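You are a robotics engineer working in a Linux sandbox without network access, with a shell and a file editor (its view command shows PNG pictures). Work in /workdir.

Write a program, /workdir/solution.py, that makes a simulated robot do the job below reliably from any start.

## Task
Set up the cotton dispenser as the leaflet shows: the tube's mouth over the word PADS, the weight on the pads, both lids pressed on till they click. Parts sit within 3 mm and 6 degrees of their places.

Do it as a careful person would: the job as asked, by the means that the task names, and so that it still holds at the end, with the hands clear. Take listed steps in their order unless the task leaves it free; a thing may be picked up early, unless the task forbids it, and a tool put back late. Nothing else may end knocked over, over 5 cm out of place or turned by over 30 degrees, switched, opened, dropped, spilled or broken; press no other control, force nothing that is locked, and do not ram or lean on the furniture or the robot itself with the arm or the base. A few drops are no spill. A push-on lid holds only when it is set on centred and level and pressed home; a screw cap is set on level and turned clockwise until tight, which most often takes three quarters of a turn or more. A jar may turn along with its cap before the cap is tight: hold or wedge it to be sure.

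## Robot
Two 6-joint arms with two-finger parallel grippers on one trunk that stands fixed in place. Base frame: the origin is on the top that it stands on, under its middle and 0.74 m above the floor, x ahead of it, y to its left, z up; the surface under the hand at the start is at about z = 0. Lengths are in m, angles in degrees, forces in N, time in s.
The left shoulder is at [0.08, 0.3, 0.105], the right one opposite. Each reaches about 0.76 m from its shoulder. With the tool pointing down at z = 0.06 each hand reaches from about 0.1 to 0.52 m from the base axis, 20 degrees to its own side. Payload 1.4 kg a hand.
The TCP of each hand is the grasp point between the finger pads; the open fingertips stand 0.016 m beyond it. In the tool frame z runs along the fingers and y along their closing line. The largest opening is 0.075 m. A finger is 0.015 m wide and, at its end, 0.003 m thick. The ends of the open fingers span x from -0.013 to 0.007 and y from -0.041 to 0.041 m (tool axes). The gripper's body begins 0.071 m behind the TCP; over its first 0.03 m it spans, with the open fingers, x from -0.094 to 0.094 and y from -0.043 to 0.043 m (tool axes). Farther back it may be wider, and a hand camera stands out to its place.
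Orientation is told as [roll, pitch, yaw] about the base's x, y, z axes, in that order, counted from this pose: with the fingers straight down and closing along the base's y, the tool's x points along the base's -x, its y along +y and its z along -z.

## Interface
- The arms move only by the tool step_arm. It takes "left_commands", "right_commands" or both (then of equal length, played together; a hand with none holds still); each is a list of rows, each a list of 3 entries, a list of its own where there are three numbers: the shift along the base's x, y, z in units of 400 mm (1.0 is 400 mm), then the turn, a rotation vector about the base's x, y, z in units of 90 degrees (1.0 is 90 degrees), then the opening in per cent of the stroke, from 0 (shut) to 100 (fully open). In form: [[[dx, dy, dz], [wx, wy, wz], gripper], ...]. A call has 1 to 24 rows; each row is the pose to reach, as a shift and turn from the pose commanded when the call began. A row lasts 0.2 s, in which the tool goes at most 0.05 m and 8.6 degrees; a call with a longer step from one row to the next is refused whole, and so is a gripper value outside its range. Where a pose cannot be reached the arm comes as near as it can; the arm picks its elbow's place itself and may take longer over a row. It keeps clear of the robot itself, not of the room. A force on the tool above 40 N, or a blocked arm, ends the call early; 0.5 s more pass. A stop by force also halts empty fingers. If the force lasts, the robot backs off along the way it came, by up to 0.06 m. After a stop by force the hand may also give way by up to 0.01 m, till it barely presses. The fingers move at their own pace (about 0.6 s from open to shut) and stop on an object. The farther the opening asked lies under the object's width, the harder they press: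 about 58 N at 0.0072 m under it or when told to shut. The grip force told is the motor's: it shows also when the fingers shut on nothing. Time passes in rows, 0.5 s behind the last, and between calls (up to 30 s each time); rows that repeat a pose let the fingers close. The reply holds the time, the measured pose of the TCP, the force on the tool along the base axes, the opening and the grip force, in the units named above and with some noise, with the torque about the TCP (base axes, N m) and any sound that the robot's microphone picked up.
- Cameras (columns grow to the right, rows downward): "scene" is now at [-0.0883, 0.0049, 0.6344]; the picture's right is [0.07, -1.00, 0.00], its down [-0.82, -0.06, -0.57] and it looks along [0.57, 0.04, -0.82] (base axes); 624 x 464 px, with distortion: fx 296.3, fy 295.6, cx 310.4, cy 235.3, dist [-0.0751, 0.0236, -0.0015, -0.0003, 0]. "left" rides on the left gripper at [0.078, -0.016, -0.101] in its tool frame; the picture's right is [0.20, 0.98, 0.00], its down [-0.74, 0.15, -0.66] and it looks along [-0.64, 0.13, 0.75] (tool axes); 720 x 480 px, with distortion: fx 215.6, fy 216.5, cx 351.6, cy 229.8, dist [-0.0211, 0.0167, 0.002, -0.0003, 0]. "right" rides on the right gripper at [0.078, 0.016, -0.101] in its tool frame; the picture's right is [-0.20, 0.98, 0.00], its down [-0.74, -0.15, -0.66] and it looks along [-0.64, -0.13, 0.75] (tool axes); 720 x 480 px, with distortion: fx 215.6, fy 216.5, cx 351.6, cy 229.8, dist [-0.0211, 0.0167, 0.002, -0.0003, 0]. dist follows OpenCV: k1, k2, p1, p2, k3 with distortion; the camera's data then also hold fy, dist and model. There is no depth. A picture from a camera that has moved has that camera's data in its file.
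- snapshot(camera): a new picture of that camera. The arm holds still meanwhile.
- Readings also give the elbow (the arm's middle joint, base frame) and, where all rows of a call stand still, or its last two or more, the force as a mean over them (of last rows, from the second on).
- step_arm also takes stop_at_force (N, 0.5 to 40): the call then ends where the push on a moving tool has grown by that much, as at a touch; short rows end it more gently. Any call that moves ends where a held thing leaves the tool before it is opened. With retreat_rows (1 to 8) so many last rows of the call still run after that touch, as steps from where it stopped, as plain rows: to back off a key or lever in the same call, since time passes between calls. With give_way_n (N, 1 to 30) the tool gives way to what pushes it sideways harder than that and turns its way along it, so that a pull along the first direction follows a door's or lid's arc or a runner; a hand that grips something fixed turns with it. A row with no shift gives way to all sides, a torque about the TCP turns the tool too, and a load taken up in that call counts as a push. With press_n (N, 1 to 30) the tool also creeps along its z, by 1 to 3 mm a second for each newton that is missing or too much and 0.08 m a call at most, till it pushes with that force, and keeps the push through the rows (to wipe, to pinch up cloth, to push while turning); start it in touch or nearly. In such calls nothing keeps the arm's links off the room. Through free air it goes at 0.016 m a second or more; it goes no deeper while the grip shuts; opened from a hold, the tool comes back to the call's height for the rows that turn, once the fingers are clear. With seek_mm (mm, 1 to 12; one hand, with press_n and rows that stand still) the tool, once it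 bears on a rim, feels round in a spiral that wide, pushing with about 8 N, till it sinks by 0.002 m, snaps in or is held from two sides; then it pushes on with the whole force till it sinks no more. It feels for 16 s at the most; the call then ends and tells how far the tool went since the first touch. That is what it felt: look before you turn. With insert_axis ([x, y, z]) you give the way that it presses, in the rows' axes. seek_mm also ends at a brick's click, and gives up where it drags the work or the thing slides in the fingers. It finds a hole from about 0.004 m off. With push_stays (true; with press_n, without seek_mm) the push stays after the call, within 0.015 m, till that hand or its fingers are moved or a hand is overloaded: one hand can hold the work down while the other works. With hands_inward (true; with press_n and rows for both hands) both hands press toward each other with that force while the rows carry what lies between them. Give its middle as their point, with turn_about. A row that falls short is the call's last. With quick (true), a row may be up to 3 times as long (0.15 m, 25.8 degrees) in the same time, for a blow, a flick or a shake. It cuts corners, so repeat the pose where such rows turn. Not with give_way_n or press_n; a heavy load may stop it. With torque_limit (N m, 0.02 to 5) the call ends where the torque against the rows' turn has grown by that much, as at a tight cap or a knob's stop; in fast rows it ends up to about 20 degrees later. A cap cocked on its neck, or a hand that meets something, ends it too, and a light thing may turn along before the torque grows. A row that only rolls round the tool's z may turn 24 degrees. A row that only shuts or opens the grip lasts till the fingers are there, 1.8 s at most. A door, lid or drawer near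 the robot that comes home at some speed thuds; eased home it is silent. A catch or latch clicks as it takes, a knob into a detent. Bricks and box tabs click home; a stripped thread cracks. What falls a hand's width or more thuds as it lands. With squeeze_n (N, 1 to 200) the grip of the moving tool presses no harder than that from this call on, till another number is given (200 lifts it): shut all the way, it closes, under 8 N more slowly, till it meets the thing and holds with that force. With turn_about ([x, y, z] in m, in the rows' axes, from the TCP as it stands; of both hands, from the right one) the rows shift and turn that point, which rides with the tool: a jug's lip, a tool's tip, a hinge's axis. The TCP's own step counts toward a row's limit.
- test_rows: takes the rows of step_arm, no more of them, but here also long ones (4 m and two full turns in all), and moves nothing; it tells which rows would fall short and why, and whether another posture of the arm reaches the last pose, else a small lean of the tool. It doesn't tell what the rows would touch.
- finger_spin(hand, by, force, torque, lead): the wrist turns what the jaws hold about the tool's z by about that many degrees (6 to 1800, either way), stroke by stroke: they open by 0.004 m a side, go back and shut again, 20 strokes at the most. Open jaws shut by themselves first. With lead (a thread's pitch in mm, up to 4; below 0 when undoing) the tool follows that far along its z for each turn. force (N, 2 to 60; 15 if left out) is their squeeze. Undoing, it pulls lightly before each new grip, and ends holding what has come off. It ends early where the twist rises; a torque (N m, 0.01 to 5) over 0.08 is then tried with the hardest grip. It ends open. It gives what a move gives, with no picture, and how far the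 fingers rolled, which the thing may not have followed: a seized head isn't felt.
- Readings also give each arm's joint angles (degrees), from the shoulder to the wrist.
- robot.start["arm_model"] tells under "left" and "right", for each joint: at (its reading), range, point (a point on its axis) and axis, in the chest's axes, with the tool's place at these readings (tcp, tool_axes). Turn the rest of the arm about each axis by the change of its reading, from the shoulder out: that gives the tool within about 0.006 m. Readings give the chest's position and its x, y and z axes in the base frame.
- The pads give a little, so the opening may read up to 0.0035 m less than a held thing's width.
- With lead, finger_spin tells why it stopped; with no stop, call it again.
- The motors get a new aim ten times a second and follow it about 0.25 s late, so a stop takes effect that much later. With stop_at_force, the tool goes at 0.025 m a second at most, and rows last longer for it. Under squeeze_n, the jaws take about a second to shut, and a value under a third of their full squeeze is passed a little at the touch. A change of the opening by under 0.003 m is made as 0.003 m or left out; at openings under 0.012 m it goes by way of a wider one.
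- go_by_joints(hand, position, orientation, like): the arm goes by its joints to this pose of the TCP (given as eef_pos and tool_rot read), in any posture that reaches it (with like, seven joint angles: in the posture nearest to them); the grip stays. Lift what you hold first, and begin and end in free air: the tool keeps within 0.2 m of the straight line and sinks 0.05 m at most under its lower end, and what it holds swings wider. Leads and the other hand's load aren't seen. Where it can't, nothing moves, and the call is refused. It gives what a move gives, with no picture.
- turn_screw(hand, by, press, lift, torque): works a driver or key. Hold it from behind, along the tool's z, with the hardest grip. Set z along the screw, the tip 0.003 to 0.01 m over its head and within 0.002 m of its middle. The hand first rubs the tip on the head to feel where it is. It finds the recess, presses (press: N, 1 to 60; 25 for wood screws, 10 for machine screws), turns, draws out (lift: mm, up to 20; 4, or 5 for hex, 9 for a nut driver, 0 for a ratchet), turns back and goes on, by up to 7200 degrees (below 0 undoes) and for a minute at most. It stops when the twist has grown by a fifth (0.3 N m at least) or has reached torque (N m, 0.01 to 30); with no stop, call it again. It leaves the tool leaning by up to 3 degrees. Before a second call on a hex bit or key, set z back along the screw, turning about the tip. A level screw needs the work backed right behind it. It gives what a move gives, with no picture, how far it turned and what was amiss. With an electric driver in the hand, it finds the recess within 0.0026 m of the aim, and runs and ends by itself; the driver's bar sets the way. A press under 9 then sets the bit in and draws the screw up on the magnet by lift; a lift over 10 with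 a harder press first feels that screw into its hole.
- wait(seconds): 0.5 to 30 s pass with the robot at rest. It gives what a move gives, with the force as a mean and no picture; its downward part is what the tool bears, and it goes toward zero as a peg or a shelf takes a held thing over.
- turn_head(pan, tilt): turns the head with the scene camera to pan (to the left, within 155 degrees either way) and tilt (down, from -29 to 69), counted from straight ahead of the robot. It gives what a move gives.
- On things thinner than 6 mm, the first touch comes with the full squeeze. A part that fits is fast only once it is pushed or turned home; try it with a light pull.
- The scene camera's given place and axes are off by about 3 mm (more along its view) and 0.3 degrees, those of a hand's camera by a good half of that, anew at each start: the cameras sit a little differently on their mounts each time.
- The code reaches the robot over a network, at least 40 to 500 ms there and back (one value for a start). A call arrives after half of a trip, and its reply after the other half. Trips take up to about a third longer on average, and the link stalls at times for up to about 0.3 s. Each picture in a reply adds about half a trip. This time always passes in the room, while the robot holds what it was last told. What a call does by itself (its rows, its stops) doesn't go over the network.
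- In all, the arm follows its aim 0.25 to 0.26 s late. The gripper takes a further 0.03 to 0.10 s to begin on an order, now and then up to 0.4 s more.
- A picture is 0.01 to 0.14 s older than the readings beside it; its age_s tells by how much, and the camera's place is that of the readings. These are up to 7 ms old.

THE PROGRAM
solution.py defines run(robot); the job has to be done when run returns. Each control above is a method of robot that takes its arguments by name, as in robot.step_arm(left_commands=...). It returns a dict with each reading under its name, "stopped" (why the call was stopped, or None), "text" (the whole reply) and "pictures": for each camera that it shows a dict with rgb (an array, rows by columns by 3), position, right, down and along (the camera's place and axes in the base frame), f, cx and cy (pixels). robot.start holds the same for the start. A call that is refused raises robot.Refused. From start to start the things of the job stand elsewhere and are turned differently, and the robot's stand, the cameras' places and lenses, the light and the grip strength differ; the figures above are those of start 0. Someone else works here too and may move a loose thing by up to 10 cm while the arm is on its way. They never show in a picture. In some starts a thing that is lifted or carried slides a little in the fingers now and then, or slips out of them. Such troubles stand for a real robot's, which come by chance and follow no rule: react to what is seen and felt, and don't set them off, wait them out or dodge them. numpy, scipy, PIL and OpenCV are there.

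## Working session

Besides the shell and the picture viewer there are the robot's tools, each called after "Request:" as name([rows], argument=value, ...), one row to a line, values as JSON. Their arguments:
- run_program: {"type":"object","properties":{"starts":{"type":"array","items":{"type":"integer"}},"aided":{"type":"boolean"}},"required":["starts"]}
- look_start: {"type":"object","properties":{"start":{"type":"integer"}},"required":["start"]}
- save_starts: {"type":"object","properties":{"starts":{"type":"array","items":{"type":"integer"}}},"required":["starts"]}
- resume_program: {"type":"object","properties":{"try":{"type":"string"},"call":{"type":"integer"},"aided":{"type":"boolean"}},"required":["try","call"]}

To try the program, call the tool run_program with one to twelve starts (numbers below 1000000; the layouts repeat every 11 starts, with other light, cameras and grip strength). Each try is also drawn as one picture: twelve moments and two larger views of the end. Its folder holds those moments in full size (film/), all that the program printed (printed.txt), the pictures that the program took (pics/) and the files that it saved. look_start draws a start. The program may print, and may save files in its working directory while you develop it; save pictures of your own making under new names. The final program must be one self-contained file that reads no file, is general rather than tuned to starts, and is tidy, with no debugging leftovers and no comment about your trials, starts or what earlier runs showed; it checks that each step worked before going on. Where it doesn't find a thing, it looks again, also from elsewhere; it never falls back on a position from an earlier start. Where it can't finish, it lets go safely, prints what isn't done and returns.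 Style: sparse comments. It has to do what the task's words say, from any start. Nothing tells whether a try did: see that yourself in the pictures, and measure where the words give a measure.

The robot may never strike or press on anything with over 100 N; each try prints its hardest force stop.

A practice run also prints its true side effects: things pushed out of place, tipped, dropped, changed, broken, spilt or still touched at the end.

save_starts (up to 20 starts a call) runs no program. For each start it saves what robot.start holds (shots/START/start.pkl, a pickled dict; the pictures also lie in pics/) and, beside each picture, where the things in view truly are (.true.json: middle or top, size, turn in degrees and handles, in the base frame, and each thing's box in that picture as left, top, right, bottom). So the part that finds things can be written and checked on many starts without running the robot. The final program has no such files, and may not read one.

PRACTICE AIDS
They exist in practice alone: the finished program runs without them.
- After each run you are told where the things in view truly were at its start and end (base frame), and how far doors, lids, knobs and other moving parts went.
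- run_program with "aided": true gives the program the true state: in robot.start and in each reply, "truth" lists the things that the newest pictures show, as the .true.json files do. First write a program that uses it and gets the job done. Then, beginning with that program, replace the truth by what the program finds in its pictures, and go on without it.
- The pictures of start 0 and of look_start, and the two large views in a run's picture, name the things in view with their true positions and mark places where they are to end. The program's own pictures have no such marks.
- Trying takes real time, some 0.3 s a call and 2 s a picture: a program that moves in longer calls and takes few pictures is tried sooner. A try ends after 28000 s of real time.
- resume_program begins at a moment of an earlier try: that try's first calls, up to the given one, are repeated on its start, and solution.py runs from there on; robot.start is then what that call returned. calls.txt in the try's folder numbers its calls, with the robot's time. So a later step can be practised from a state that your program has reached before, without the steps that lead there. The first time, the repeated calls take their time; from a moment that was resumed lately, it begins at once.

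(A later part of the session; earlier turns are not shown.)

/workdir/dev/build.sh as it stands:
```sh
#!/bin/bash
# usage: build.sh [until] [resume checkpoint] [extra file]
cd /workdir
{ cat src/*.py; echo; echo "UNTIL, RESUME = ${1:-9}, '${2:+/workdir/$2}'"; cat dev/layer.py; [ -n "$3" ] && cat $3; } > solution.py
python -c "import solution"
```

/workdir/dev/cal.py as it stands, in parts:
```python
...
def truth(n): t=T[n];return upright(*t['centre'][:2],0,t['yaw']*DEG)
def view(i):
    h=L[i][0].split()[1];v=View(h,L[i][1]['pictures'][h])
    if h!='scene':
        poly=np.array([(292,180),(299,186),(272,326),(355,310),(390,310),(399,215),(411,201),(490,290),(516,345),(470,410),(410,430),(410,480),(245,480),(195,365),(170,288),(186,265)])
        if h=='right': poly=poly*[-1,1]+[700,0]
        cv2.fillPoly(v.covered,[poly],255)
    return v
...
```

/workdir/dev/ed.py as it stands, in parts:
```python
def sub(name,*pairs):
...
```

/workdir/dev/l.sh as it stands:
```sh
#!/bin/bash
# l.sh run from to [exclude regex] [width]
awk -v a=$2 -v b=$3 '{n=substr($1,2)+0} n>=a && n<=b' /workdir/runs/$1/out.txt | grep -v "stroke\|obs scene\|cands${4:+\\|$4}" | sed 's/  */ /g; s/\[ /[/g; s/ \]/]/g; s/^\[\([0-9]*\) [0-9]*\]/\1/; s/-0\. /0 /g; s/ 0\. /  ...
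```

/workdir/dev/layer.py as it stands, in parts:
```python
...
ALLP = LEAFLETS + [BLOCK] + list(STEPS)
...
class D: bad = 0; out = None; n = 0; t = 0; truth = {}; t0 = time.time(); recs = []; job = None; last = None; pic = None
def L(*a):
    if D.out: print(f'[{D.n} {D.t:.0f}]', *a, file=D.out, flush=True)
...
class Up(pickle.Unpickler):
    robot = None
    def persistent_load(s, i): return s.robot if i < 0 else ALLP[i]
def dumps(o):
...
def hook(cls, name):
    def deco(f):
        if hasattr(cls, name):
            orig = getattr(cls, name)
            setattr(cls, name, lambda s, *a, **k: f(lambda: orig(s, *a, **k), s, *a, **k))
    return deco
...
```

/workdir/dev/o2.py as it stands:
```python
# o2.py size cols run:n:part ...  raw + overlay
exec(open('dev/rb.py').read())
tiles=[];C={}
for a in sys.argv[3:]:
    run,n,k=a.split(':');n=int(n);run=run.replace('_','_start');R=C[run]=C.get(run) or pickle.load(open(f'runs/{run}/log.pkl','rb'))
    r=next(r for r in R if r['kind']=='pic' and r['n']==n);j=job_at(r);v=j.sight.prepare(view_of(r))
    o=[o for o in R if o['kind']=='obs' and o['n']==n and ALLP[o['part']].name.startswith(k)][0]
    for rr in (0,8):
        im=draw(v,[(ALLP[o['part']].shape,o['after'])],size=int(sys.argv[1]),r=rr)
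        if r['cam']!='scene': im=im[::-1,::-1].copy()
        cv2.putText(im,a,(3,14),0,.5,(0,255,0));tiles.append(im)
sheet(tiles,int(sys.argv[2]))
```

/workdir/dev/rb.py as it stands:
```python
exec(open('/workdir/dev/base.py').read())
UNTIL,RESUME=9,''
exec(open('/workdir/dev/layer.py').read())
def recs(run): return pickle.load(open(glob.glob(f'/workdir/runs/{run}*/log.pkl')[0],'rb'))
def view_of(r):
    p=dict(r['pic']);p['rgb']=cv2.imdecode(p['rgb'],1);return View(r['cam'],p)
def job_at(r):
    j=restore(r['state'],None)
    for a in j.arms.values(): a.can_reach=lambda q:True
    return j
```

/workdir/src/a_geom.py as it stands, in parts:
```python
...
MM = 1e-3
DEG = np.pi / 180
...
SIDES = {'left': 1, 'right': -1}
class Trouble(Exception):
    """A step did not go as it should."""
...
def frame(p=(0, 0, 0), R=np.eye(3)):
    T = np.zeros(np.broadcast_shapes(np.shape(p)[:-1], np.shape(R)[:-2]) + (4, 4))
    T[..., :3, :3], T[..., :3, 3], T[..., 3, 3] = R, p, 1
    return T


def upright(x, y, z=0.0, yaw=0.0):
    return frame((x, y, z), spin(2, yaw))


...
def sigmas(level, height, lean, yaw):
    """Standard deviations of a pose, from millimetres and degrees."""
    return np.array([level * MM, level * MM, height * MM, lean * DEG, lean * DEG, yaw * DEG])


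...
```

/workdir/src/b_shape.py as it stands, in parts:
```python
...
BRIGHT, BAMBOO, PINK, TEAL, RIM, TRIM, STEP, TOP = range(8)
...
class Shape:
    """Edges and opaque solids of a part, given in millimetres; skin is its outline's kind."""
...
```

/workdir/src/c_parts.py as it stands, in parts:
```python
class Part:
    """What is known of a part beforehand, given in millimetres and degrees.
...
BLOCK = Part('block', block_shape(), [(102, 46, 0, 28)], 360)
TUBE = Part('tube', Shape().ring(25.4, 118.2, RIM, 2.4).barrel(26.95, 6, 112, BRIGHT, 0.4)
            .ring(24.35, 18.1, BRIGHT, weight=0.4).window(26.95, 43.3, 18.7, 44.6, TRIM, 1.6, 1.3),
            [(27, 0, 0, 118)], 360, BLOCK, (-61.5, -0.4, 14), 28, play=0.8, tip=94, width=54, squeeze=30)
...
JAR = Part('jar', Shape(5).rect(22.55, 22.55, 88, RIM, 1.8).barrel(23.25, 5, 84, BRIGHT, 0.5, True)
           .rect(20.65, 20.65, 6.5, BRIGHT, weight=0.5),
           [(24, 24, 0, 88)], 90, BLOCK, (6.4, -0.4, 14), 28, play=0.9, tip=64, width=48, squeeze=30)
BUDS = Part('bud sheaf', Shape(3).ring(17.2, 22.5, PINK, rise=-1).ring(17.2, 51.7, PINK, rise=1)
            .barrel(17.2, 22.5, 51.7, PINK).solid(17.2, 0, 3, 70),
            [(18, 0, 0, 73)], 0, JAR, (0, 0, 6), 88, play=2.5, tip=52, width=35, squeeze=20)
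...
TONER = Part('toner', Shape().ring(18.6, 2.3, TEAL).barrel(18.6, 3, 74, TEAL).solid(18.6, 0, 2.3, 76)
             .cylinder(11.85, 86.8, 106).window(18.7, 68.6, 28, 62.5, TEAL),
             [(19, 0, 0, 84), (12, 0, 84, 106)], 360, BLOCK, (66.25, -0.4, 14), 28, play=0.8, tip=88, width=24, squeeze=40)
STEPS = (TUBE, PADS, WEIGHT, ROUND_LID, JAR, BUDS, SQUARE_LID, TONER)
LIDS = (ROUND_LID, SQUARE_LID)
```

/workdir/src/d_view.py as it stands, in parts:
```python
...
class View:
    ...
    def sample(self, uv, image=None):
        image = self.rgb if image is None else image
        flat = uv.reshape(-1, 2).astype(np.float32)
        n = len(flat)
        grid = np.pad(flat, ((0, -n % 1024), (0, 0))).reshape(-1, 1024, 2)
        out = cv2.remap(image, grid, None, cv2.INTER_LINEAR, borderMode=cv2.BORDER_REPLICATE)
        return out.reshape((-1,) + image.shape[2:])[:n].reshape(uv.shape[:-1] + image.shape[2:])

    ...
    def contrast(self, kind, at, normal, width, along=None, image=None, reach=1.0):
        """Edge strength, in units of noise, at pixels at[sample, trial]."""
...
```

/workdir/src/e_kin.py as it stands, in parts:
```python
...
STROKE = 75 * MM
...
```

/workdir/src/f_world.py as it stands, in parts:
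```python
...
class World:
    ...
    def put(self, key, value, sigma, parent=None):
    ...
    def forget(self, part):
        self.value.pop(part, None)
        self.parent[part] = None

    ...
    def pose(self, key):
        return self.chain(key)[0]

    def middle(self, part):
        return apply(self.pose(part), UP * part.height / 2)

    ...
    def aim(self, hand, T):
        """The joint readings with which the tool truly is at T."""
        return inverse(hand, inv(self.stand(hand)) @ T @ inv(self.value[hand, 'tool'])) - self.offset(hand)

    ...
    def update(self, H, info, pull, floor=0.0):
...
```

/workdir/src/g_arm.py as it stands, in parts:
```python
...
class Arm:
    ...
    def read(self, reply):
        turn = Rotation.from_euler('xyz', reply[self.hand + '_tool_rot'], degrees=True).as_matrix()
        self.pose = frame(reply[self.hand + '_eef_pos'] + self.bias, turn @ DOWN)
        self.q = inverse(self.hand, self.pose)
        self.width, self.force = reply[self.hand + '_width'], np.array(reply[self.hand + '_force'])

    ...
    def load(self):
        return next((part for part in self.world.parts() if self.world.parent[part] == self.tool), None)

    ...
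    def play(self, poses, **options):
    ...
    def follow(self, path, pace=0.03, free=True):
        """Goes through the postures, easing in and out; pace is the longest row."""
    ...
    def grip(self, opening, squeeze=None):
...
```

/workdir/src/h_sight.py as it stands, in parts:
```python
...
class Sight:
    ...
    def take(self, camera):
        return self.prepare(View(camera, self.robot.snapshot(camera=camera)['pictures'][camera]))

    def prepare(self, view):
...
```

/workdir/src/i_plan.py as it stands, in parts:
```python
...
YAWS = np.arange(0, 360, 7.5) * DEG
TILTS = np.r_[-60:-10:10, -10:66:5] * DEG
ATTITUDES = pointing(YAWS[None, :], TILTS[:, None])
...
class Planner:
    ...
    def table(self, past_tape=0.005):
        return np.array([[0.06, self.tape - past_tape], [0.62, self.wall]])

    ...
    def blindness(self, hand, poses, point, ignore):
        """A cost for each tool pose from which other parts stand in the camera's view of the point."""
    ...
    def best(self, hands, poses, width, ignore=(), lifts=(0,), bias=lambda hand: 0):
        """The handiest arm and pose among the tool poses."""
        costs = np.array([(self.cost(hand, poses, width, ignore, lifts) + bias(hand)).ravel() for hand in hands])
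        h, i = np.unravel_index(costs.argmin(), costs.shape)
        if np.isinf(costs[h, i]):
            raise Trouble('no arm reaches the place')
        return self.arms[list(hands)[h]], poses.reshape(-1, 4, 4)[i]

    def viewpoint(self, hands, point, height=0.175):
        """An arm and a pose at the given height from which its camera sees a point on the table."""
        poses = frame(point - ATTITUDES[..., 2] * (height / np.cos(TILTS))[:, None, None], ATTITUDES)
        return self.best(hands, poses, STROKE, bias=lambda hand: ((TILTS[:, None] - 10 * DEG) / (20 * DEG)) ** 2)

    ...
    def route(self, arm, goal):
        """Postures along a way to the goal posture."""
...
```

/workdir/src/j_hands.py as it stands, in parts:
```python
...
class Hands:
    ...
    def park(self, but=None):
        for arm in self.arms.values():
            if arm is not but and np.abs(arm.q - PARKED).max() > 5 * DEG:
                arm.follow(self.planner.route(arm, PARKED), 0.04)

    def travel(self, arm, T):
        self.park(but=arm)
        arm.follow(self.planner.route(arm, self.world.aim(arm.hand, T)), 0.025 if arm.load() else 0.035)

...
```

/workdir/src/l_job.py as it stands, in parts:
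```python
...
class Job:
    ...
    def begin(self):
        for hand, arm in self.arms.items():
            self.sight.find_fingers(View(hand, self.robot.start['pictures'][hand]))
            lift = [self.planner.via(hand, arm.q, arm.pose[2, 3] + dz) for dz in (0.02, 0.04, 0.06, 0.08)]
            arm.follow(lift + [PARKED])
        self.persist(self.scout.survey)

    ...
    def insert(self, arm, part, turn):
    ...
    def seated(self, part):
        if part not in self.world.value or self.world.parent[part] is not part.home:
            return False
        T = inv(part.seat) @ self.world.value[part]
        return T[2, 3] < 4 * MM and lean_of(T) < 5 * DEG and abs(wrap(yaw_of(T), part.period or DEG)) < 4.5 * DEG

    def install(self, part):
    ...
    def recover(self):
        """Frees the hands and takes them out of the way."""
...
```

```bash
cd /workdir && dev/l.sh 020_start21 222 260 "zzz" 150 | head -50; cat dev/ed.py
```

```text
222 == pick bud sheaf real 626s
223 grip (0.059000000000000004,) width 59.5 0.0
225 follow right to [32. -33. 40. -12. -1. -22.] miss [0.05 0.25 0.1 -0.23 0.09 -0.13] mm [0.4 0.7 -0.8] F [1.8 -0.6 0.6]
226 obs right block True q0.85 s2 n166 d [-2.5 0 -0.1 -0.1 0 0.3] err [1.1 -1.6 -0.] 0.1
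226 obs right bud sheaf None q0.44 s2 n49 q0.43 s0 n49 d [0. 0 0. 0 0. 0.] err [3. -5.8 -0.7] -0.0
227 follow right to [32. -33. 49. -20. -2. -22.] miss [-0.05 0.28 0.02 -0.03 0.26 0.01] mm [-0.4 0.5 -0.4] F [1.5 -0.2 0.3]
228 obs right block True q0.78 s2 n124 d [0.9 -1.1 -1. -0.1 0 -0.1] err [1.1 -1.6 -0.] 0.1
228 obs right bud sheaf None q0.44 s3 n50 q0.44 s1 n50 d [0. 0 0. 0 0. 0.] err [3. -5.8 -0.7] -0.0
228 TROUBLE pick the bud sheaf does not show between the fingers
228 TROUBLE step the bud sheaf does not show between the fingers
228 == recover None real 636s
231 follow right to [32. -33. 38. -10. -2. -22.] miss [-0.17 -0.56 0.38 -0.36 0 0.08] mm [0.2 -0.3 -0.8] F [-1.3 -0.8 -1.7]
233 follow right to [0. -38. -8. -49. 0 0.] miss [0.31 -0.25 -0.35 0.71 -0.4 0.16] mm [-3.3 -0.1 0.2] F [-0.3 -0.7 0.8]
233 == step bud sheaf real 641s
235 grip (0.075,) width 74.9 0.1
238 follow left to [-84. 33. -41. -23. 4. 3.] miss [-0.46 0.17 0.42 -0.09 0.46 0.94] mm [-3.3 0 -3.6] F [-0.3 -2.9 2.2]
239 obs left block None d [0. 0 0. 0 0. 0.] err [1.1 -1.6 -0.] 0.1
239 obs left toner True q0.66 s3 n115 q0.66 s2 n114 d [0.9 -1.1 2.6 -0.2 -0.3 0.2] err [4.1 -4. 0.] -1.5
239 obs left bud sheaf True q0.50 s0 n50 q0.50 s0 n50 d [-0.2 -0.3 0.3 0 0 0.1] err [3.1 -5.9 -0.7] -0.0
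239 obs left square lid True q0.80 s2 n125 q0.81 s0 n125 d [-0.4 -0.3 0.1 0 0 0.1] err [2.5 -4.7 0.1] 0.2
239 == pick bud sheaf real 651s
239 grip (0.059000000000000004,) width 59.5 0.1
241 follow left to [-1. -38. -8. -50. 1. -1.] miss [-0.88 0.06 -0.17 0.13 0.54 -0.59] mm [-0.2 -1.4 0.3] F [0.6 -1.3 1.3]
243 follow right to [32. -33. 40. -12. -2. -22.] miss [0.05 -0.08 -0.07 -0.21 -0.13 0.05] mm [1.1 0.3 0.3] F [-0.9 -1. -1.]
244 obs right block True q0.82 s1 n164 d [-1.1 -0.6 -1. -0.1 0.1 0.1] err [1.1 -1.6 -0.] 0.1
244 obs right bud sheaf None q0.37 s3 n48 q0.37 s1 n48 d [0. 0 0. 0 0. 0.] err [3.2 -5.8 -0.7] 0.0
245 follow right to [32. -33. 49. -21. -2. -22.] miss [0.01 0.06 -0.04 -0.19 -0.22 -0.14] mm [1.1 0.1 -0.] F [-0.7 2.3 0.1]
246 obs right block True q0.78 s3 n124 d [1.9 -1.1 0.5 0 0 -0.2] err [1.2 -1.7 -0.] 0.1
246 obs right bud sheaf True q0.46 s4 n50 q0.47 s1 n50 d [-0.1 1.4 0.8 -0.1 0.1 -0.1] err [3.1 -5.5 -0.6] -0.0
247 trim [1.11 1.86 -5.14 1.8 -2.47 -0.19] -> [-0.58 0.09 -1.37 0.09 -0.39 -0.32]
247 lower rest [1.06 0.21 1.37 0.38 -0.36 0.32]
249 grip (0, 20) width 34.6 16.6
250 follow right to [31. -33. 40. -12. -2. -22.] miss [-0.06 -0.23 0.56 -0.21 -0.05 0.06] mm [-0.9 -0.9 -2.] F [-1.4 -0.5 -2.5]
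250 == set_down bud sheaf real 667s
252 follow right to [21. -3. 24. -25. -3. -27.] miss [0.11 0.14 0.09 0.03 -0.31 -0.48] mm [-0.3 -0.3 -0.9] F [0.1 -0.6 -1.7]
253 obs right block None d [0. 0 0. 0 0. 0.] err [1.2 -1.7 -0.1] 0.1
253 obs right jar None d [0. 0 0. 0 0. 0.] err [0.1 -1.8 -0.3] 0.7
253 obs right bud sheaf True q0.55 s0 n46 q0.55 s0 n46 d [0.1 0.1 0 0.2 0.3 -0.] err [3.1 -4.5 -1.1] -0.0
254 follow right to [21. -2. 28. -31. -3. -27.] miss [-0.08 0.01 -0.08 0.08 -0.11 -0.07] mm [0.3 -0.5 0.3] F [-0.7 -0.6 0.4]
255 bow 1.23 push 0 moved [-0.01 0.99 0.08 -0.04 -0.04 -0.04] F [-0.2 0.3 -0.9]
255 lower rest [-1.5 -1.52 0.2 -0.51 0.92 -0.3]
256 grip (0.059000000000000004,) width 59.5 0.0
257 follow right to [21. -2. 18. -20. -3. -27.] miss [0.11 0.32 -0.15 0.1 -0.09 -0.02] mm [0.2 0.3 -0.6] F [0.7 0.8 0.3]
258 == pick bud sheaf real 678s
258 grip (0.059000000000000004,) width 59.5 0.0
260 follow right to [25. -27. 40. -42. -2. -2.] miss [0.13 0.08 0.13 0 -0.07 -1.04] mm [-0.9 0.8 -1.] F [-0.6 -0.3 -0.4]
def sub(name,*pairs):
    import glob
    p=glob.glob(f'/workdir/src/{name}*.py')[0] if '/' not in name else '/workdir/'+name
    s=open(p).read()
    for a,b in zip(pairs[::2],pairs[1::2]):
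        assert s.count(a)==1,(p,s.count(a),a)
        s=s.replace(a,b)
    open(p,'w').write(s)
```

```bash
cd /workdir && grep -h "obs [lr].* bud sheaf" runs/020*/out.txt runs/018_start1[0-5]/out.txt | grep -o "\(True\|False\|None\) q[0-9.]*" | sort | uniq -c | awk '{printf "%s%s:%s ", $2,$3,$1}'; echo; grep "obs [lr].* bud sheaf" runs/020_start21/out.txt | sed -n '10,30p' | cut -c1-100; python dev/o2.py 290 6 020_21:226:bud 020_21:228:bud 020_21:239:bud 020_21:253:bud 020_21:261:bud 020_21:272:bud 020_21:287:bud 020_22:252:bud
```

```text
Falseq0.16:1 Falseq0.19:1 Falseq0.20:1 Falseq0.28:1 Falseq0.29:2 Falseq0.31:1 Falseq0.43:1 Noneq0.37:1 Noneq0.43:2 Noneq0.44:4 Trueq0.20:1 Trueq0.46:2 Trueq0.48:1 Trueq0.50:2 Trueq0.52:5 Trueq0.53:2 Trueq0.54:2 Trueq0.55:3 Trueq0.56:2 Trueq0.58:3 Trueq0.59:3 Trueq0.60:2 Trueq0.61:2 Trueq0.62:1 Trueq0.63:5 Trueq0.64:4 Trueq0.65:5 Trueq0.66:4 Trueq0.67:2 Trueq0.68:3 Trueq0.69:8 Trueq0.70:3 Trueq0.71:6 Trueq0.72:5 Trueq0.73:3 Trueq0.74:4 Trueq0.78:1 Trueq0.83:1 Trueq0.86:1 
[228 388]     obs right bud sheaf None q0.44 s3 n50 q0.44 s1 n50 d [0. 0. 0. 0. 0. 0.] err [ 3.  -5.
[239 406]     obs left bud sheaf True q0.50 s0 n50 q0.50 s0 n50 d [-0.2 -0.3  0.3 -0.   0.   0.1] er
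[244 420]     obs right bud sheaf None q0.37 s3 n48 q0.37 s1 n48 d [0. 0. 0. 0. 0. 0.] err [ 3.2 -5.
[246 422]     obs right bud sheaf True q0.46 s4 n50 q0.47 s1 n50 d [-0.1  1.4  0.8 -0.1  0.1 -0.1] e
[253 434]     obs right bud sheaf True q0.55 s0 n46 q0.55 s0 n46 d [ 0.1  0.1  0.   0.2  0.3 -0. ] e
[261 446]     obs right bud sheaf True q0.54 s5 n52 q0.54 s1 n52 d [ 0.2  1.7  0.7 -0.1  0.   0. ] e
[263 448]     obs right bud sheaf True q0.52 s0 n52 q0.53 s0 n52 d [-0.2  0.3 -0.1  0.   0.  -0. ] e
[271 463]     obs right bud sheaf True q0.58 s1 n49 q0.62 s1 n49 d [ 0.6  0.5 -0.2 -0.1  0.1  0. ] e
[273 466]     obs right bud sheaf True q0.71 s0 n49 q0.72 s0 n49 d [ 0.1  0.1 -0.1 -0.1  0.   0. ] e
[277 471]     obs right bud sheaf True q0.63 s1 n49 q0.68 s1 n49 d [ 0.4  0.3 -0.8 -0.6 -0.   0. ] e
[281 480]     obs right bud sheaf None q0.44 s0 n49 q0.44 s0 n49 d [0. 0. 0. 0. 0. 0.] err [ 2.1 -0.
[284 484]     obs right bud sheaf None q0.43 s0 n50 q0.44 s0 n50 d [0. 0. 0. 0. 0. 0.] err [ 1.9 -1.
[287 488]     obs right bud sheaf False q0.20 s0 n52 q0.20 s0 n52 d [0. 0. 0. 0. 0. 0.] err [ 1.3 -1Traceback (most recent call last):
  File "/workdir/dev/o2.py", line 6, in <module>
    r=next(r for r in R if r['kind']=='pic' and r['n']==n);j=job_at(r);v=j.sight.prepare(view_of(r))
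StopIteration
```

```bash
cd /workdir && python dev/o2.py 290 6 020_21:226:bud 020_21:228:bud 020_21:239:bud 020_21:273:bud 020_21:281:bud 020_21:287:bud
```

```text
(no output)
```

View /workdir/v/a.png

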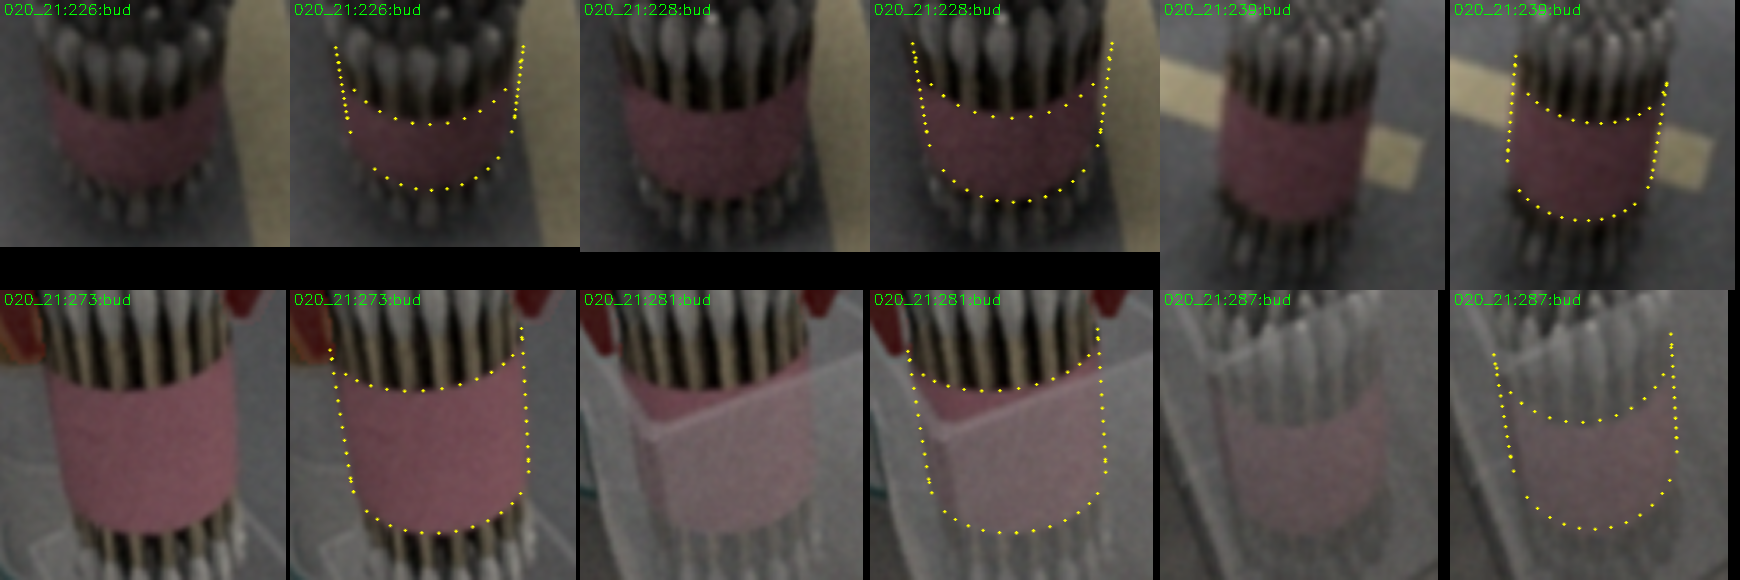

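```bash
cd /workdir && cat > dev/f5.py <<'E'
exec(open('/workdir/dev/rb.py').read())
rng=np.random.default_rng(0)
out=[]
for run in ['020_start20','020_start21','020_start22']+['018_start%d'%i for i in (5,8,10,11,12,13,14,15)]:
    R=recs(run)
    for cam in ('scene','left','right'):
        P=[r for r in R if r['kind']=='pic' and r['cam']==cam]
        r=P[len(P)//2]; v=job_at(r).sight.prepare(view_of(r))
        uv=rng.random((3000,2))*(v.size-20)+10; uv=uv[v.sample(uv,v.covered)==0]
        a=rng.random(len(uv))*6.28; n=np.c_[np.cos(a),np.sin(a)]
        row=[v.noise]
        for k in (BRIGHT,BAMBOO,PINK,TEAL):
            c=v.contrast(np.full(len(uv),k),uv[:,None],n,np.zeros(len(uv)),n[:,::-1]*[4,-4])
            row.append(1.48*np.median(np.abs(c)))
        out.append(row)
out=np.array(out);print(np.percentile(out,[0,25,50,75,100],axis=0))
E
python dev/f5.py
```

```text
[[0.87 0.71 0.27 0.37 0.22]
 [1.37 0.8  0.3  0.43 0.25]
 [1.51 0.89 0.31 0.45 0.26]
 [1.93 0.95 0.33 0.48 0.28]
 [2.98 1.15 0.35 0.52 0.31]]
```

```bash
cd /workdir && cat dev/s1.py && python - <<'E'
import sys; sys.path.insert(0,'dev')
from ed import sub
sub('b_','[0.6, -1.4, 0.8]','[1.1, -2.6, 1.5]')
E
time python dev/s1.py 020 bud
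```

```text
# s1.py runprefix parts : search benchmark on logged hand pictures
exec(open('dev/rb.py').read())
def true_pose(t): return upright(*t['centre'][:2],0,t['yaw']*DEG)
for run in sorted(glob.glob('runs/'+sys.argv[1]+'*')):
  R=pickle.load(open(run+'/log.pkl','rb'))
  for p in [p for p in STEPS if p.name.startswith(tuple(sys.argv[2].split(',')))]:
    last=None;out=[]
    for r in R:
        if r['kind']!='pic' or r['cam']=='scene': continue
        t=loads(r['truth']).get(p)
        if not t or t['n']!=r['n'] or t['foot_top_z'][0]>.002 or t['tilt']>3: continue
        j=job_at(r);T=true_pose(t);C=j.world.pose(r['cam']);M=inv(C)@T
        if np.linalg.norm(M[:3,3])>.4 or (last is not None and np.linalg.norm((C-last)[:3,3])<.06): continue
        v=j.sight.prepare(view_of(r));j.world.forget(p)
        if j.sight.share(v,p,M)<.8: continue
        last=C
        if len(sys.argv)>3 and BLOCK in j.world.value: j.scout.sees(v,BLOCK)
        c=j.sight.candidates(v,p,stances(p),j.planner.table())
        good=[s for s,X in c if np.linalg.norm((X-T)[:2,3])<.025];bad=[s for s,X in c if np.linalg.norm((X-T)[:2,3])>=.025]
        out.append('%d:%.0fcm %.2f/%.2f'%(r['n'],np.linalg.norm(M[:3,3])*100,max(good,default=0),max(bad,default=0)))
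    print(run[5:],p.name,' | '.join(out),flush=True)
020_start20 bud sheaf 20:27cm 0.41/0.18 | 25:30cm 0.68/0.25
020_start21 bud sheaf 28:30cm 0.58/0.20 | 226:22cm 0.54/0.23 | 239:30cm 0.60/0.20 | 244:22cm 0.48/0.19 | 261:20cm 0.67/0.16
020_start22 bud sheaf 17:26cm 0.56/0.19 | 33:29cm 0.70/0.26 | 217:20cm 0.73/0.19
real	0m8.010s
user	0m8.159s
sys	0m0.056s
```

```bash
cd /workdir && python - <<'E'
import sys; sys.path.insert(0,'dev')
from ed import sub
sub('i_','''    def viewpoint(self, hands, point, height=0.175):
        """An arm and a pose at the given height from which its camera sees a point on the table."""
        poses = frame(point - ATTITUDES[..., 2] * (height / np.cos(TILTS))[:, None, None], ATTITUDES)
        return self.best(hands, poses, STROKE, bias=lambda hand: ((TILTS[:, None] - 10 * DEG) / (20 * DEG)) ** 2)
''','''    def viewpoint(self, hands, point, ignore=()):
        """An arm and a pose from which its camera sees a point on the table."""
        far = (np.array([[0.175], [0.11]]) / np.cos(TILTS))[..., None]
        poses = frame(point - ATTITUDES[..., 2] * far[..., None], ATTITUDES)
        bias = ((TILTS[:, None] - 10 * DEG) / (25 * DEG)) ** 2 + ((far - 0.175) / 0.05) ** 2
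        bias = bias + self.whim * np.cos(YAWS - self.dice.choice(YAWS))
        return self.best(hands, poses, STROKE, bias=lambda hand: bias + self.blindness(hand, poses, point, [BLOCK, *ignore]))
''')
sub('k_','''        close = np.linalg.norm(self.world.middle(part) - self.world.pose(view.name)[:3, 3]) < 0.34
        telling = close or (view.name == 'scene' and part in self.plain)
''','''        far = np.linalg.norm(self.world.middle(part) - self.world.pose(view.name)[:3, 3])
        telling = far < 0.34 or (view.name == 'scene' and part in self.plain)
''','elif seen and close:','elif seen and far < (0.5 if part in (*LIDS, BUDS, TONER) else 0.36):',
'''    def view_of(self, point, hands=SIDES):
        arm, T = self.planner.viewpoint(hands, np.r_[point[:2], 0])''','''    def view_of(self, point, hands=SIDES, ignore=()):
        arm, T = self.planner.viewpoint(hands, np.r_[point[:2], 0], ignore)''',
'view = self.view_of(self.world.middle(part))','view = self.view_of(self.world.middle(part), ignore=[part])')
E
cat > dev/x2.py <<'E'

# ---- practice drops (dev only)
class X: rng = None; todo = None; armed = None; collect = False; share = 1.0; only = None
def x_init(job):
    if X.rng is None:
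        X.rng = np.random.default_rng(int(np.asarray(job.robot.start['pictures']['scene']['rgb']).sum()) % 100003 if 'scene' in job.robot.start.get('pictures', {}) else 1)
        X.todo = [p for p in STEPS if X.rng.random() < (0.5 if p in (TUBE, JAR) and X.collect else X.share) and (not X.only or p in X.only)]
        L('drops planned', [p.name for p in X.todo])
@hook(Hands, 'travel')
def _(go, s, arm, T):
    x_init(D.job); part = arm.load()
    if part not in X.todo: return go()
    X.todo.remove(part); s.park(but=arm)
    path = s.planner.route(arm, s.world.aim(arm.hand, T))
    k = max(1, int(len(path) * X.rng.uniform(0.3, 0.97)))
    orig = arm.rows
    def rows(poses):
        r = orig(poses)
        for row in r[arm.hand + '_commands'][-7:]: row[2] = min(100., 100 * (part.width + 0.008) / STROKE)
        return r
    if k > 12: arm.follow(path[:k - 12], 0.025)
    arm.rows = rows
    try: arm.follow(path[max(k - 12, 0):k], 0.025)
    except Trouble as t: L('drop trouble', t)
    del arm.rows
    L('!! DROPPED', part.name, 'from', (s.world.pose(part)[:3, 3] / MM).round())
    for _ in range(2): arm.play([arm.command] * 2)
    raise Trouble('practice drop')
E
cat > dev/x3.py <<'E'

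X.collect = True
def work(s):
    s.begin(); w = s.world
    for part in STEPS:
        x_init(s)
        fake = part.home is not BLOCK and not s.seated(part.home)
        if fake:
            keep = w.value.get(part.home)
            w.put(part.home, part.home.seat, sigmas(1, 1, 1, 1), BLOCK)
        drop = part in X.todo
        for _ in range(3):
            try:
                D.bad = 0; s.install(part); break
            except Trouble as t:
                L('TROUBLE step', t)
                if fake: w.forget(part); part.home.name
                with suppress(Trouble): s.recover()
                if drop and part not in X.todo: break
        if drop:
            s.hands.park(); s.sight.take('scene'); t = D.truth.get(part)
            L('!! LANDED', part.name, t)
            c = np.array(t['centre'])
            if c[2] > 0 and not (part in w.value and w.parent[part] is part.home):
                stub = Part('stub', Shape(), [(part.height / MM / 2 + 5 if t['tilt'] > 20 and part.height > .04 else part.radius / MM, 0, 0, t['foot_top_z'][1] / MM)], 0); ALLP.append(stub)
                w.put(stub, upright(*c[:2]), sigmas(1, 1, 1, 1))
                for whim in (0, 3):
                    with suppress(Trouble):
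                        s.planner.whim = whim
                        arm, T = s.planner.viewpoint(SIDES, c * [1, 1, 0], [stub]); arm.grip(STROKE); s.hands.travel(arm, T)
                        stubs = {k: w.value.pop(k) for k in list(w.value) if getattr(k, 'name', '') == 'stub'}
                        v = s.sight.take(arm.hand); w.value.update(stubs); L('!! VIEW', part.name, D.n)
                s.planner.whim = 0
Job.work = work
E
cat dev/x2.py dev/x3.py > /tmp/x.py; dev/build.sh 9 "" /tmp/x.py; sed -i 's/else ALLP\[i\]$/else ALLP[i] if i < len(ALLP) else "stub%d" % i/' dev/layer.py; grep -n "persistent_load" dev/layer.py
```

```text
17:    def persistent_load(s, i): return s.robot if i < 0 else ALLP[i] if i < len(ALLP) else "stub%d" % i
```

Request:
run_program(starts=[23,24,25,26,27,28,29,30], aided=true)

```text
start 23: the program ran to its end; ended at 658 s after 313 calls; force stops 0; side effects: none; picture: runs/021_start23/film.png
truly, at the start (base frame, m): dispenser block middle [0.371, 0.115, 0.014], turned -105.0 degrees; pad tube middle [0.374, 0.288, 0.059], turned -59.0 degrees; cotton pad stack middle [0.482, 0.385, 0.033], turned -92.0 degrees; steel weight middle [0.252, 0.285, 0.012], turned -95.0 degrees; square bud jar middle [0.465, -0.215, 0.044], turned -93.0 degrees; cotton bud sheaf middle [0.341, -0.254, 0.037], turned -84.0 degrees; toner bottle middle [0.519, -0.291, 0.053], turned -71.0 degrees; round bamboo lid middle [0.244, 0.366, 0.014], turned -123.0 degrees; square bamboo lid middle [0.211, -0.216, 0.014], turned -116.0 degrees; wipe drawer middle [0.445, -0.372, 0.015], turned -89.0 degrees; wipe drawer middle [0.29, -0.37, 0.015], turned -92.0 degrees; wipe drawer middle [0.285, -0.46, 0.015], turned -88.0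 degrees; green unit frame middle [0.388, -0.555, 0.059], turned -90.0 degrees; dispenser leaflet middle [0.58, 0.046, 0.133], turned -93.0 degrees; drawer unit leaflet middle [0.599, -0.645, 0.133], turned -90.0 degrees
truly, at the end (base frame, m): dispenser block middle [0.371, 0.115, 0.014], turned -105.0 degrees; pad tube middle [0.277, 0.348, 0.027], turned 77.0 degrees; cotton pad stack middle [0.539, 0.409, 0.022], turned -74.0 degrees; steel weight middle [0.25, 0.283, 0.012], turned -94.0 degrees; square bud jar middle [0.354, -0.205, 0.024], turned -6.0 degrees; cotton bud sheaf middle [0.363, -0.21, 0.085], turned -114.0 degrees; toner bottle middle [0.278, -0.081, 0.019], turned -46.0 degrees; round bamboo lid middle [0.248, 0.413, 0.014], turned -180.0 degrees; square bamboo lid middle [0.219, -0.238, 0.014], turned -116.0 degrees
Not done: pad stack, weight, round lid, bud sheaf, square lid, toner.

start 24: the program ran to its end; ended at 523 s after 307 calls; force stops 0; side effects: none; picture: runs/021_start24/film.png
truly, at the start (base frame, m): dispenser block middle [0.321, 0.108, 0.014], turned -58.0 degrees; pad tube middle [0.284, 0.283, 0.059], turned -21.0 degrees; cotton pad stack middle [0.27, 0.399, 0.033], turned -83.0 degrees; steel weight middle [0.18, 0.232, 0.012], turned -78.0 degrees; square bud jar middle [0.403, -0.173, 0.044], turned -67.0 degrees; cotton bud sheaf middle [0.342, -0.294, 0.037], turned -120.0 degrees; toner bottle middle [0.454, -0.24, 0.053], turned -91.0 degrees; round bamboo lid middle [0.182, 0.365, 0.014], turned -102.0 degrees; square bamboo lid middle [0.172, -0.106, 0.014], turned -106.0 degrees; wipe drawer middle [0.445, -0.372, 0.015], turned -89.0 degrees; wipe drawer middle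 [0.29, -0.37, 0.015], turned -92.0 degrees; wipe drawer middle [0.285, -0.46, 0.015], turned -88.0 degrees; green unit frame middle [0.388, -0.555, 0.059], turned -90.0 degrees; dispenser leaflet middle [0.582, 0.02, 0.133], turned -90.0 degrees; drawer unit leaflet middle [0.599, -0.645, 0.133], turned -90.0 degrees
truly, at the end (base frame, m): dispenser block middle [0.321, 0.108, 0.014], turned -58.0 degrees; pad tube middle [0.288, 0.161, 0.073], turned -58.0 degrees; cotton pad stack middle [0.354, 0.29, 0.022], turned -31.0 degrees; steel weight middle [0.168, 0.234, 0.012], turned -79.0 degrees; square bud jar middle [0.332, -0.152, 0.024], turned -12.0 degrees; cotton bud sheaf middle [0.401, -0.276, 0.018], turned -65.0 degrees; toner bottle middle [0.245, -0.164, 0.019], turned -34.0 degrees; round bamboo lid middle [0.205, 0.375, 0.014], turned -103.0 degrees; square bamboo lid middle [0.17, -0.099, 0.024], turned -112.0 degrees
Not done: pad stack, weight, round lid, bud sheaf, square lid, toner.

start 25: the program ran to its end; ended at 687 s after 330 calls; force stops 0; side effects: none; picture: runs/021_start25/film.png
truly, at the start (base frame, m): dispenser block middle [0.342, 0.216, 0.014], turned -88.0 degrees; pad tube middle [0.39, 0.401, 0.059], turned -28.0 degrees; cotton pad stack middle [0.475, 0.393, 0.033], turned -104.0 degrees; steel weight middle [0.186, 0.322, 0.012], turned -54.0 degrees; square bud jar middle [0.358, -0.143, 0.044], turned -87.0 degrees; cotton bud sheaf middle [0.236, -0.147, 0.037], turned -112.0 degrees; toner bottle middle [0.483, -0.199, 0.053], turned -84.0 degrees; square bamboo lid middle [0.25, 0.011, 0.014], turned -84.0 degrees; wipe drawer middle [0.445, -0.272, 0.015], turned -89.0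 degrees; wipe drawer middle [0.29, -0.27, 0.015], turned -92.0 degrees; wipe drawer middle [0.285, -0.36, 0.015], turned -88.0 degrees; green unit frame middle [0.388, -0.455, 0.059], turned -90.0 degrees; dispenser leaflet middle [0.548, 0.113, 0.133], turned -85.0 degrees; drawer unit leaflet middle [0.599, -0.545, 0.133], turned -90.0 degrees
truly, at the end (base frame, m): dispenser block middle [0.342, 0.216, 0.014], turned -88.0 degrees; pad tube middle [0.34, 0.279, 0.073], turned -88.0 degrees; cotton pad stack middle [0.512, 0.404, 0.022], turned -75.0 degrees; steel weight middle [0.265, 0.376, 0.012], turned 141.0 degrees; square bud jar middle [0.216, 0.206, 0.024], turned 74.0 degrees; cotton bud sheaf middle [0.283, 0.1, 0.018], turned -110.0 degrees; toner bottle middle [0.415, -0.032, 0.019], turned 171.0 degrees; round bamboo lid middle [0.207, 0.437, 0.014], turned -93.0 degrees; square bamboo lid middle [0.249, 0.067, 0.016], turned -108.0 degrees
Not done: pad stack, weight, round lid, bud sheaf, square lid, toner.

start 26: the program ran to its end; ended at 515 s after 283 calls; force stops 0; side effects: none; picture: runs/021_start26/film.png
truly, at the start (base frame, m): dispenser block middle [0.376, 0.125, 0.014], turned -66.0 degrees; pad tube middle [0.397, 0.295, 0.059], turned -47.0 degrees; cotton pad stack middle [0.335, 0.408, 0.033], turned -104.0 degrees; steel weight middle [0.178, 0.172, 0.012], turned -69.0 degrees; square bud jar middle [0.392, -0.145, 0.044], turned -131.0 degrees; cotton bud sheaf middle [0.263, -0.163, 0.037], turned -111.0 degrees; toner bottle middle [0.442, -0.278, 0.053], turned -95.0 degrees; round bamboo lid middle [0.252, 0.294, 0.014], turned -105.0 degrees; square bamboo lid middle [0.161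, -0.125, 0.014], turned -91.0 degrees; wipe drawer middle [0.445, -0.372, 0.015], turned -89.0 degrees; wipe drawer middle [0.29, -0.37, 0.015], turned -92.0 degrees; wipe drawer middle [0.285, -0.46, 0.015], turned -88.0 degrees; dispenser leaflet middle [0.587, 0.097, 0.133], turned -91.0 degrees; green unit frame middle [0.388, -0.555, 0.059], turned -90.0 degrees; drawer unit leaflet middle [0.599, -0.645, 0.133], turned -90.0 degrees
truly, at the end (base frame, m): dispenser block middle [0.376, 0.125, 0.014], turned -66.0 degrees; pad tube middle [0.35, 0.182, 0.073], turned -66.0 degrees; cotton pad stack middle [0.402, 0.436, 0.022], turned -69.0 degrees; steel weight middle [0.225, 0.109, 0.012], turned -69.0 degrees; square bud jar middle [0.379, 0.119, 0.058], turned -66.0 degrees; cotton bud sheaf middle [0.247, -0.109, 0.018], turned -43.0 degrees; toner bottle middle [0.369, -0.237, 0.019], turned -98.0 degrees; round bamboo lid middle [0.367, 0.263, 0.014], turned -149.0 degrees; square bamboo lid middle [0.176, -0.146, 0.014], turned -103.0 degrees
Not done: pad stack, weight, round lid, bud sheaf, square lid, toner.

start 27: the program ran to its end; ended at 1127 s after 503 calls; force stops 0; side effects: none; picture: runs/021_start27/film.png
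truly, at the start (base frame, m): dispenser block middle [0.335, 0.129, 0.014], turned -97.0 degrees; pad tube middle [0.359, 0.29, 0.059], turned -52.0 degrees; cotton pad stack middle [0.271, 0.336, 0.033], turned -90.0 degrees; steel weight middle [0.164, 0.279, 0.012], turned -51.0 degrees; square bud jar middle [0.344, -0.148, 0.044], turned -88.0 degrees; cotton bud sheaf middle [0.357, -0.246, 0.037], turned -96.0 degrees; toner bottle middle [0.442, -0.249, 0.053], turned -63.0 degrees; square bamboo lid middle [0.142, -0.063, 0.014], turned -90.0 degrees; wipe drawer middle [0.395, -0.372, 0.015], turned -89.0 degrees; wipe drawer middle [0.24, -0.37, 0.015], turned -92.0 degrees; wipe drawer middle [0.235, -0.46, 0.015], turned -88.0 degrees; green unit frame middle [0.338, -0.555, 0.059], turned -90.0 degrees; dispenser leaflet middle [0.529, 0.033, 0.133], turned -93.0 degrees; drawer unit leaflet middle [0.549, -0.645, 0.133], turned -90.0 degrees
truly, at the end (base frame, m): dispenser block middle [0.335, 0.129, 0.014], turned -97.0 degrees; pad tube middle [0.341, 0.191, 0.073], turned -97.0 degrees; cotton pad stack middle [0.378, 0.353, 0.022], turned -80.0 degrees; square bud jar middle [0.334, 0.123, 0.058], turned -6.0 degrees; cotton bud sheaf middle [0.394, -0.022, 0.037], turned -65.0 degrees; toner bottle middle [0.211, -0.049, 0.019], turned -59.0 degrees; round bamboo lid middle [0.266, 0.377, 0.014], turned -86.0 degrees; square bamboo lid middle [0.177, 0.129, 0.014], turned 41.0 degrees
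Setback: the toner is nowhere to be seen.
Setback: the toner is nowhere to be seen.
Not done: pad stack, weight, round lid, bud sheaf, square lid, toner.

start 28: the program ran to its end; ended at 505 s after 287 calls; force stops 0; side effects: none; picture: runs/021_start28/film.png
truly, at the start (base frame, m): dispenser block middle [0.386, 0.102, 0.014], turned -98.0 degrees; pad tube middle [0.376, 0.277, 0.059], turned -47.0 degrees; cotton pad stack middle [0.339, 0.415, 0.033], turned -74.0 degrees; steel weight middle [0.177, 0.238, 0.012], turned -91.0 degrees; square bud jar middle [0.385, -0.144, 0.044], turned -80.0 degrees; cotton bud sheaf middle [0.416, -0.295, 0.037], turned -59.0 degrees; toner bottle middle [0.505, -0.193, 0.053], turned -54.0 degrees; round bamboo lid middle [0.232, 0.362, 0.014], turned -112.0 degrees; square bamboo lid middle [0.28, -0.154, 0.014], turned -54.0 degrees; wipe drawer middle [0.445, -0.372, 0.015], turned -89.0 degrees; wipe drawer middle [0.29, -0.37, 0.015], turned -92.0 degrees; wipe drawer middle [0.285, -0.46, 0.015], turned -88.0 degrees; green unit frame middle [0.388, -0.555, 0.059], turned -90.0 degrees; dispenser leaflet middle [0.581, 0.127, 0.133], turned -91.0 degrees; drawer unit leaflet middle [0.599, -0.645, 0.133], turned -90.0 degrees
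truly, at the end (base frame, m): dispenser block middle [0.386, 0.102, 0.014], turned -98.0 degrees; pad tube middle [0.281, 0.338, 0.027], turned 94.0 degrees; cotton pad stack middle [0.249, 0.205, 0.022], turned -11.0 degrees; steel weight middle [0.182, 0.235, 0.012], turned -91.0 degrees; square bud jar middle [0.385, 0.096, 0.058], turned -7.0 degrees; cotton bud sheaf middle [0.487, -0.315, 0.018], turned -104.0 degrees; toner bottle middle [0.378, -0.189, 0.019], turned -21.0 degrees; round bamboo lid middle [0.315, 0.432, 0.016], turned -52.0 degrees; square bamboo lid middle [0.348, 0.042, 0.042], turned -22.0 degrees
Not done: pad stack, weight, round lid, bud sheaf, square lid, toner.

start 29: the program ran to its end; ended at 655 s after 376 calls; force stops 0; side effects: none; picture: runs/021_start29/film.png
truly, at the start (base frame, m): dispenser block middle [0.26, 0.273, 0.014], turned -98.0 degrees; pad tube middle [0.423, 0.445, 0.059], turned -75.0 degrees; cotton pad stack middle [0.443, 0.526, 0.033], turned -89.0 degrees; steel weight middle [0.136, 0.383, 0.012], turned -62.0 degrees; square bud jar middle [0.377, 0.034, 0.044], turned -82.0 degrees; cotton bud sheaf middle [0.157, -0.078, 0.037], turned -119.0 degrees; toner bottle middle [0.365, -0.134, 0.053], turned -108.0 degrees; round bamboo lid middle [0.231, 0.459, 0.014], turned -114.0 degrees; square bamboo lid middle [0.12, 0.003, 0.014], turned -80.0 degrees; wipe drawer middle [0.395, -0.222, 0.015], turned -89.0 degrees; green unit frame middle [0.338, -0.405, 0.059], turned -90.0 degrees; wipe drawer middle [0.235, -0.31, 0.015], turned -88.0 degrees; wipe drawer middle [0.24, -0.22, 0.015], turned -92.0 degrees; drawer unit leaflet middle [0.549, -0.495, 0.133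], turned -90.0 degrees
truly, at the end (base frame, m): dispenser block middle [0.26, 0.273, 0.014], turned -98.0 degrees; pad tube middle [0.429, 0.342, 0.027], turned 142.0 degrees; cotton pad stack middle [0.442, 0.526, 0.022], turned -61.0 degrees; steel weight middle [0.136, 0.384, 0.012], turned -60.0 degrees; square bud jar middle [0.259, 0.268, 0.058], turned -97.0 degrees; cotton bud sheaf middle [0.143, -0.142, 0.018], turned 171.0 degrees; toner bottle middle [0.369, -0.029, 0.053], turned -110.0 degrees; round bamboo lid middle [0.246, 0.445, 0.014], turned -120.0 degrees; square bamboo lid middle [0.129, 0.006, 0.014], turned -71.0 degrees
Not done: pad stack, weight, round lid, bud sheaf, square lid, toner.

start 30: the program ran to its end; ended at 708 s after 340 calls; force stops 0; side effects: none; picture: runs/021_start30/film.png
truly, at the start (base frame, m): dispenser block middle [0.297, 0.122, 0.014], turned -59.0 degrees; pad tube middle [0.36, 0.294, 0.059], turned -78.0 degrees; cotton pad stack middle [0.325, 0.404, 0.033], turned -63.0 degrees; steel weight middle [0.256, 0.283, 0.012], turned -93.0 degrees; square bud jar middle [0.472, -0.101, 0.044], turned -97.0 degrees; cotton bud sheaf middle [0.314, -0.282, 0.037], turned -113.0 degrees; toner bottle middle [0.454, -0.233, 0.053], turned -85.0 degrees; round bamboo lid middle [0.166, 0.307, 0.014], turned -82.0 degrees; square bamboo lid middle [0.333, -0.173, 0.014], turned -52.0 degrees; wipe drawer middle [0.445, -0.372, 0.015], turned -89.0 degrees; wipe drawer middle [0.29, -0.37, 0.015], turned -92.0 degrees; dispenser leaflet middle [0.556, 0.182, 0.133], turned -89.0 degrees; wipe drawer middle [0.285, -0.46, 0.015], turned -88.0 degrees; green unit frame middle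 [0.388, -0.555, 0.059], turned -90.0 degrees; drawer unit leaflet middle [0.599, -0.645, 0.133], turned -90.0 degrees
truly, at the end (base frame, m): dispenser block middle [0.297, 0.122, 0.014], turned -59.0 degrees; pad tube middle [0.306, 0.361, 0.027], turned 53.0 degrees; cotton pad stack middle [0.357, 0.45, 0.033], turned -64.0 degrees; steel weight middle [0.276, 0.281, 0.012], turned -93.0 degrees; square bud jar middle [0.3, 0.117, 0.058], turned 32.0 degrees; cotton bud sheaf middle [0.384, -0.269, 0.018], turned -80.0 degrees; toner bottle middle [0.394, 0.007, 0.019], turned 73.0 degrees; round bamboo lid middle [0.305, 0.301, 0.018], turned 113.0 degrees; square bamboo lid middle [0.333, -0.179, 0.014], turned -30.0 degrees
Not done: pad stack, weight, round lid, bud sheaf, square lid, toner.
```

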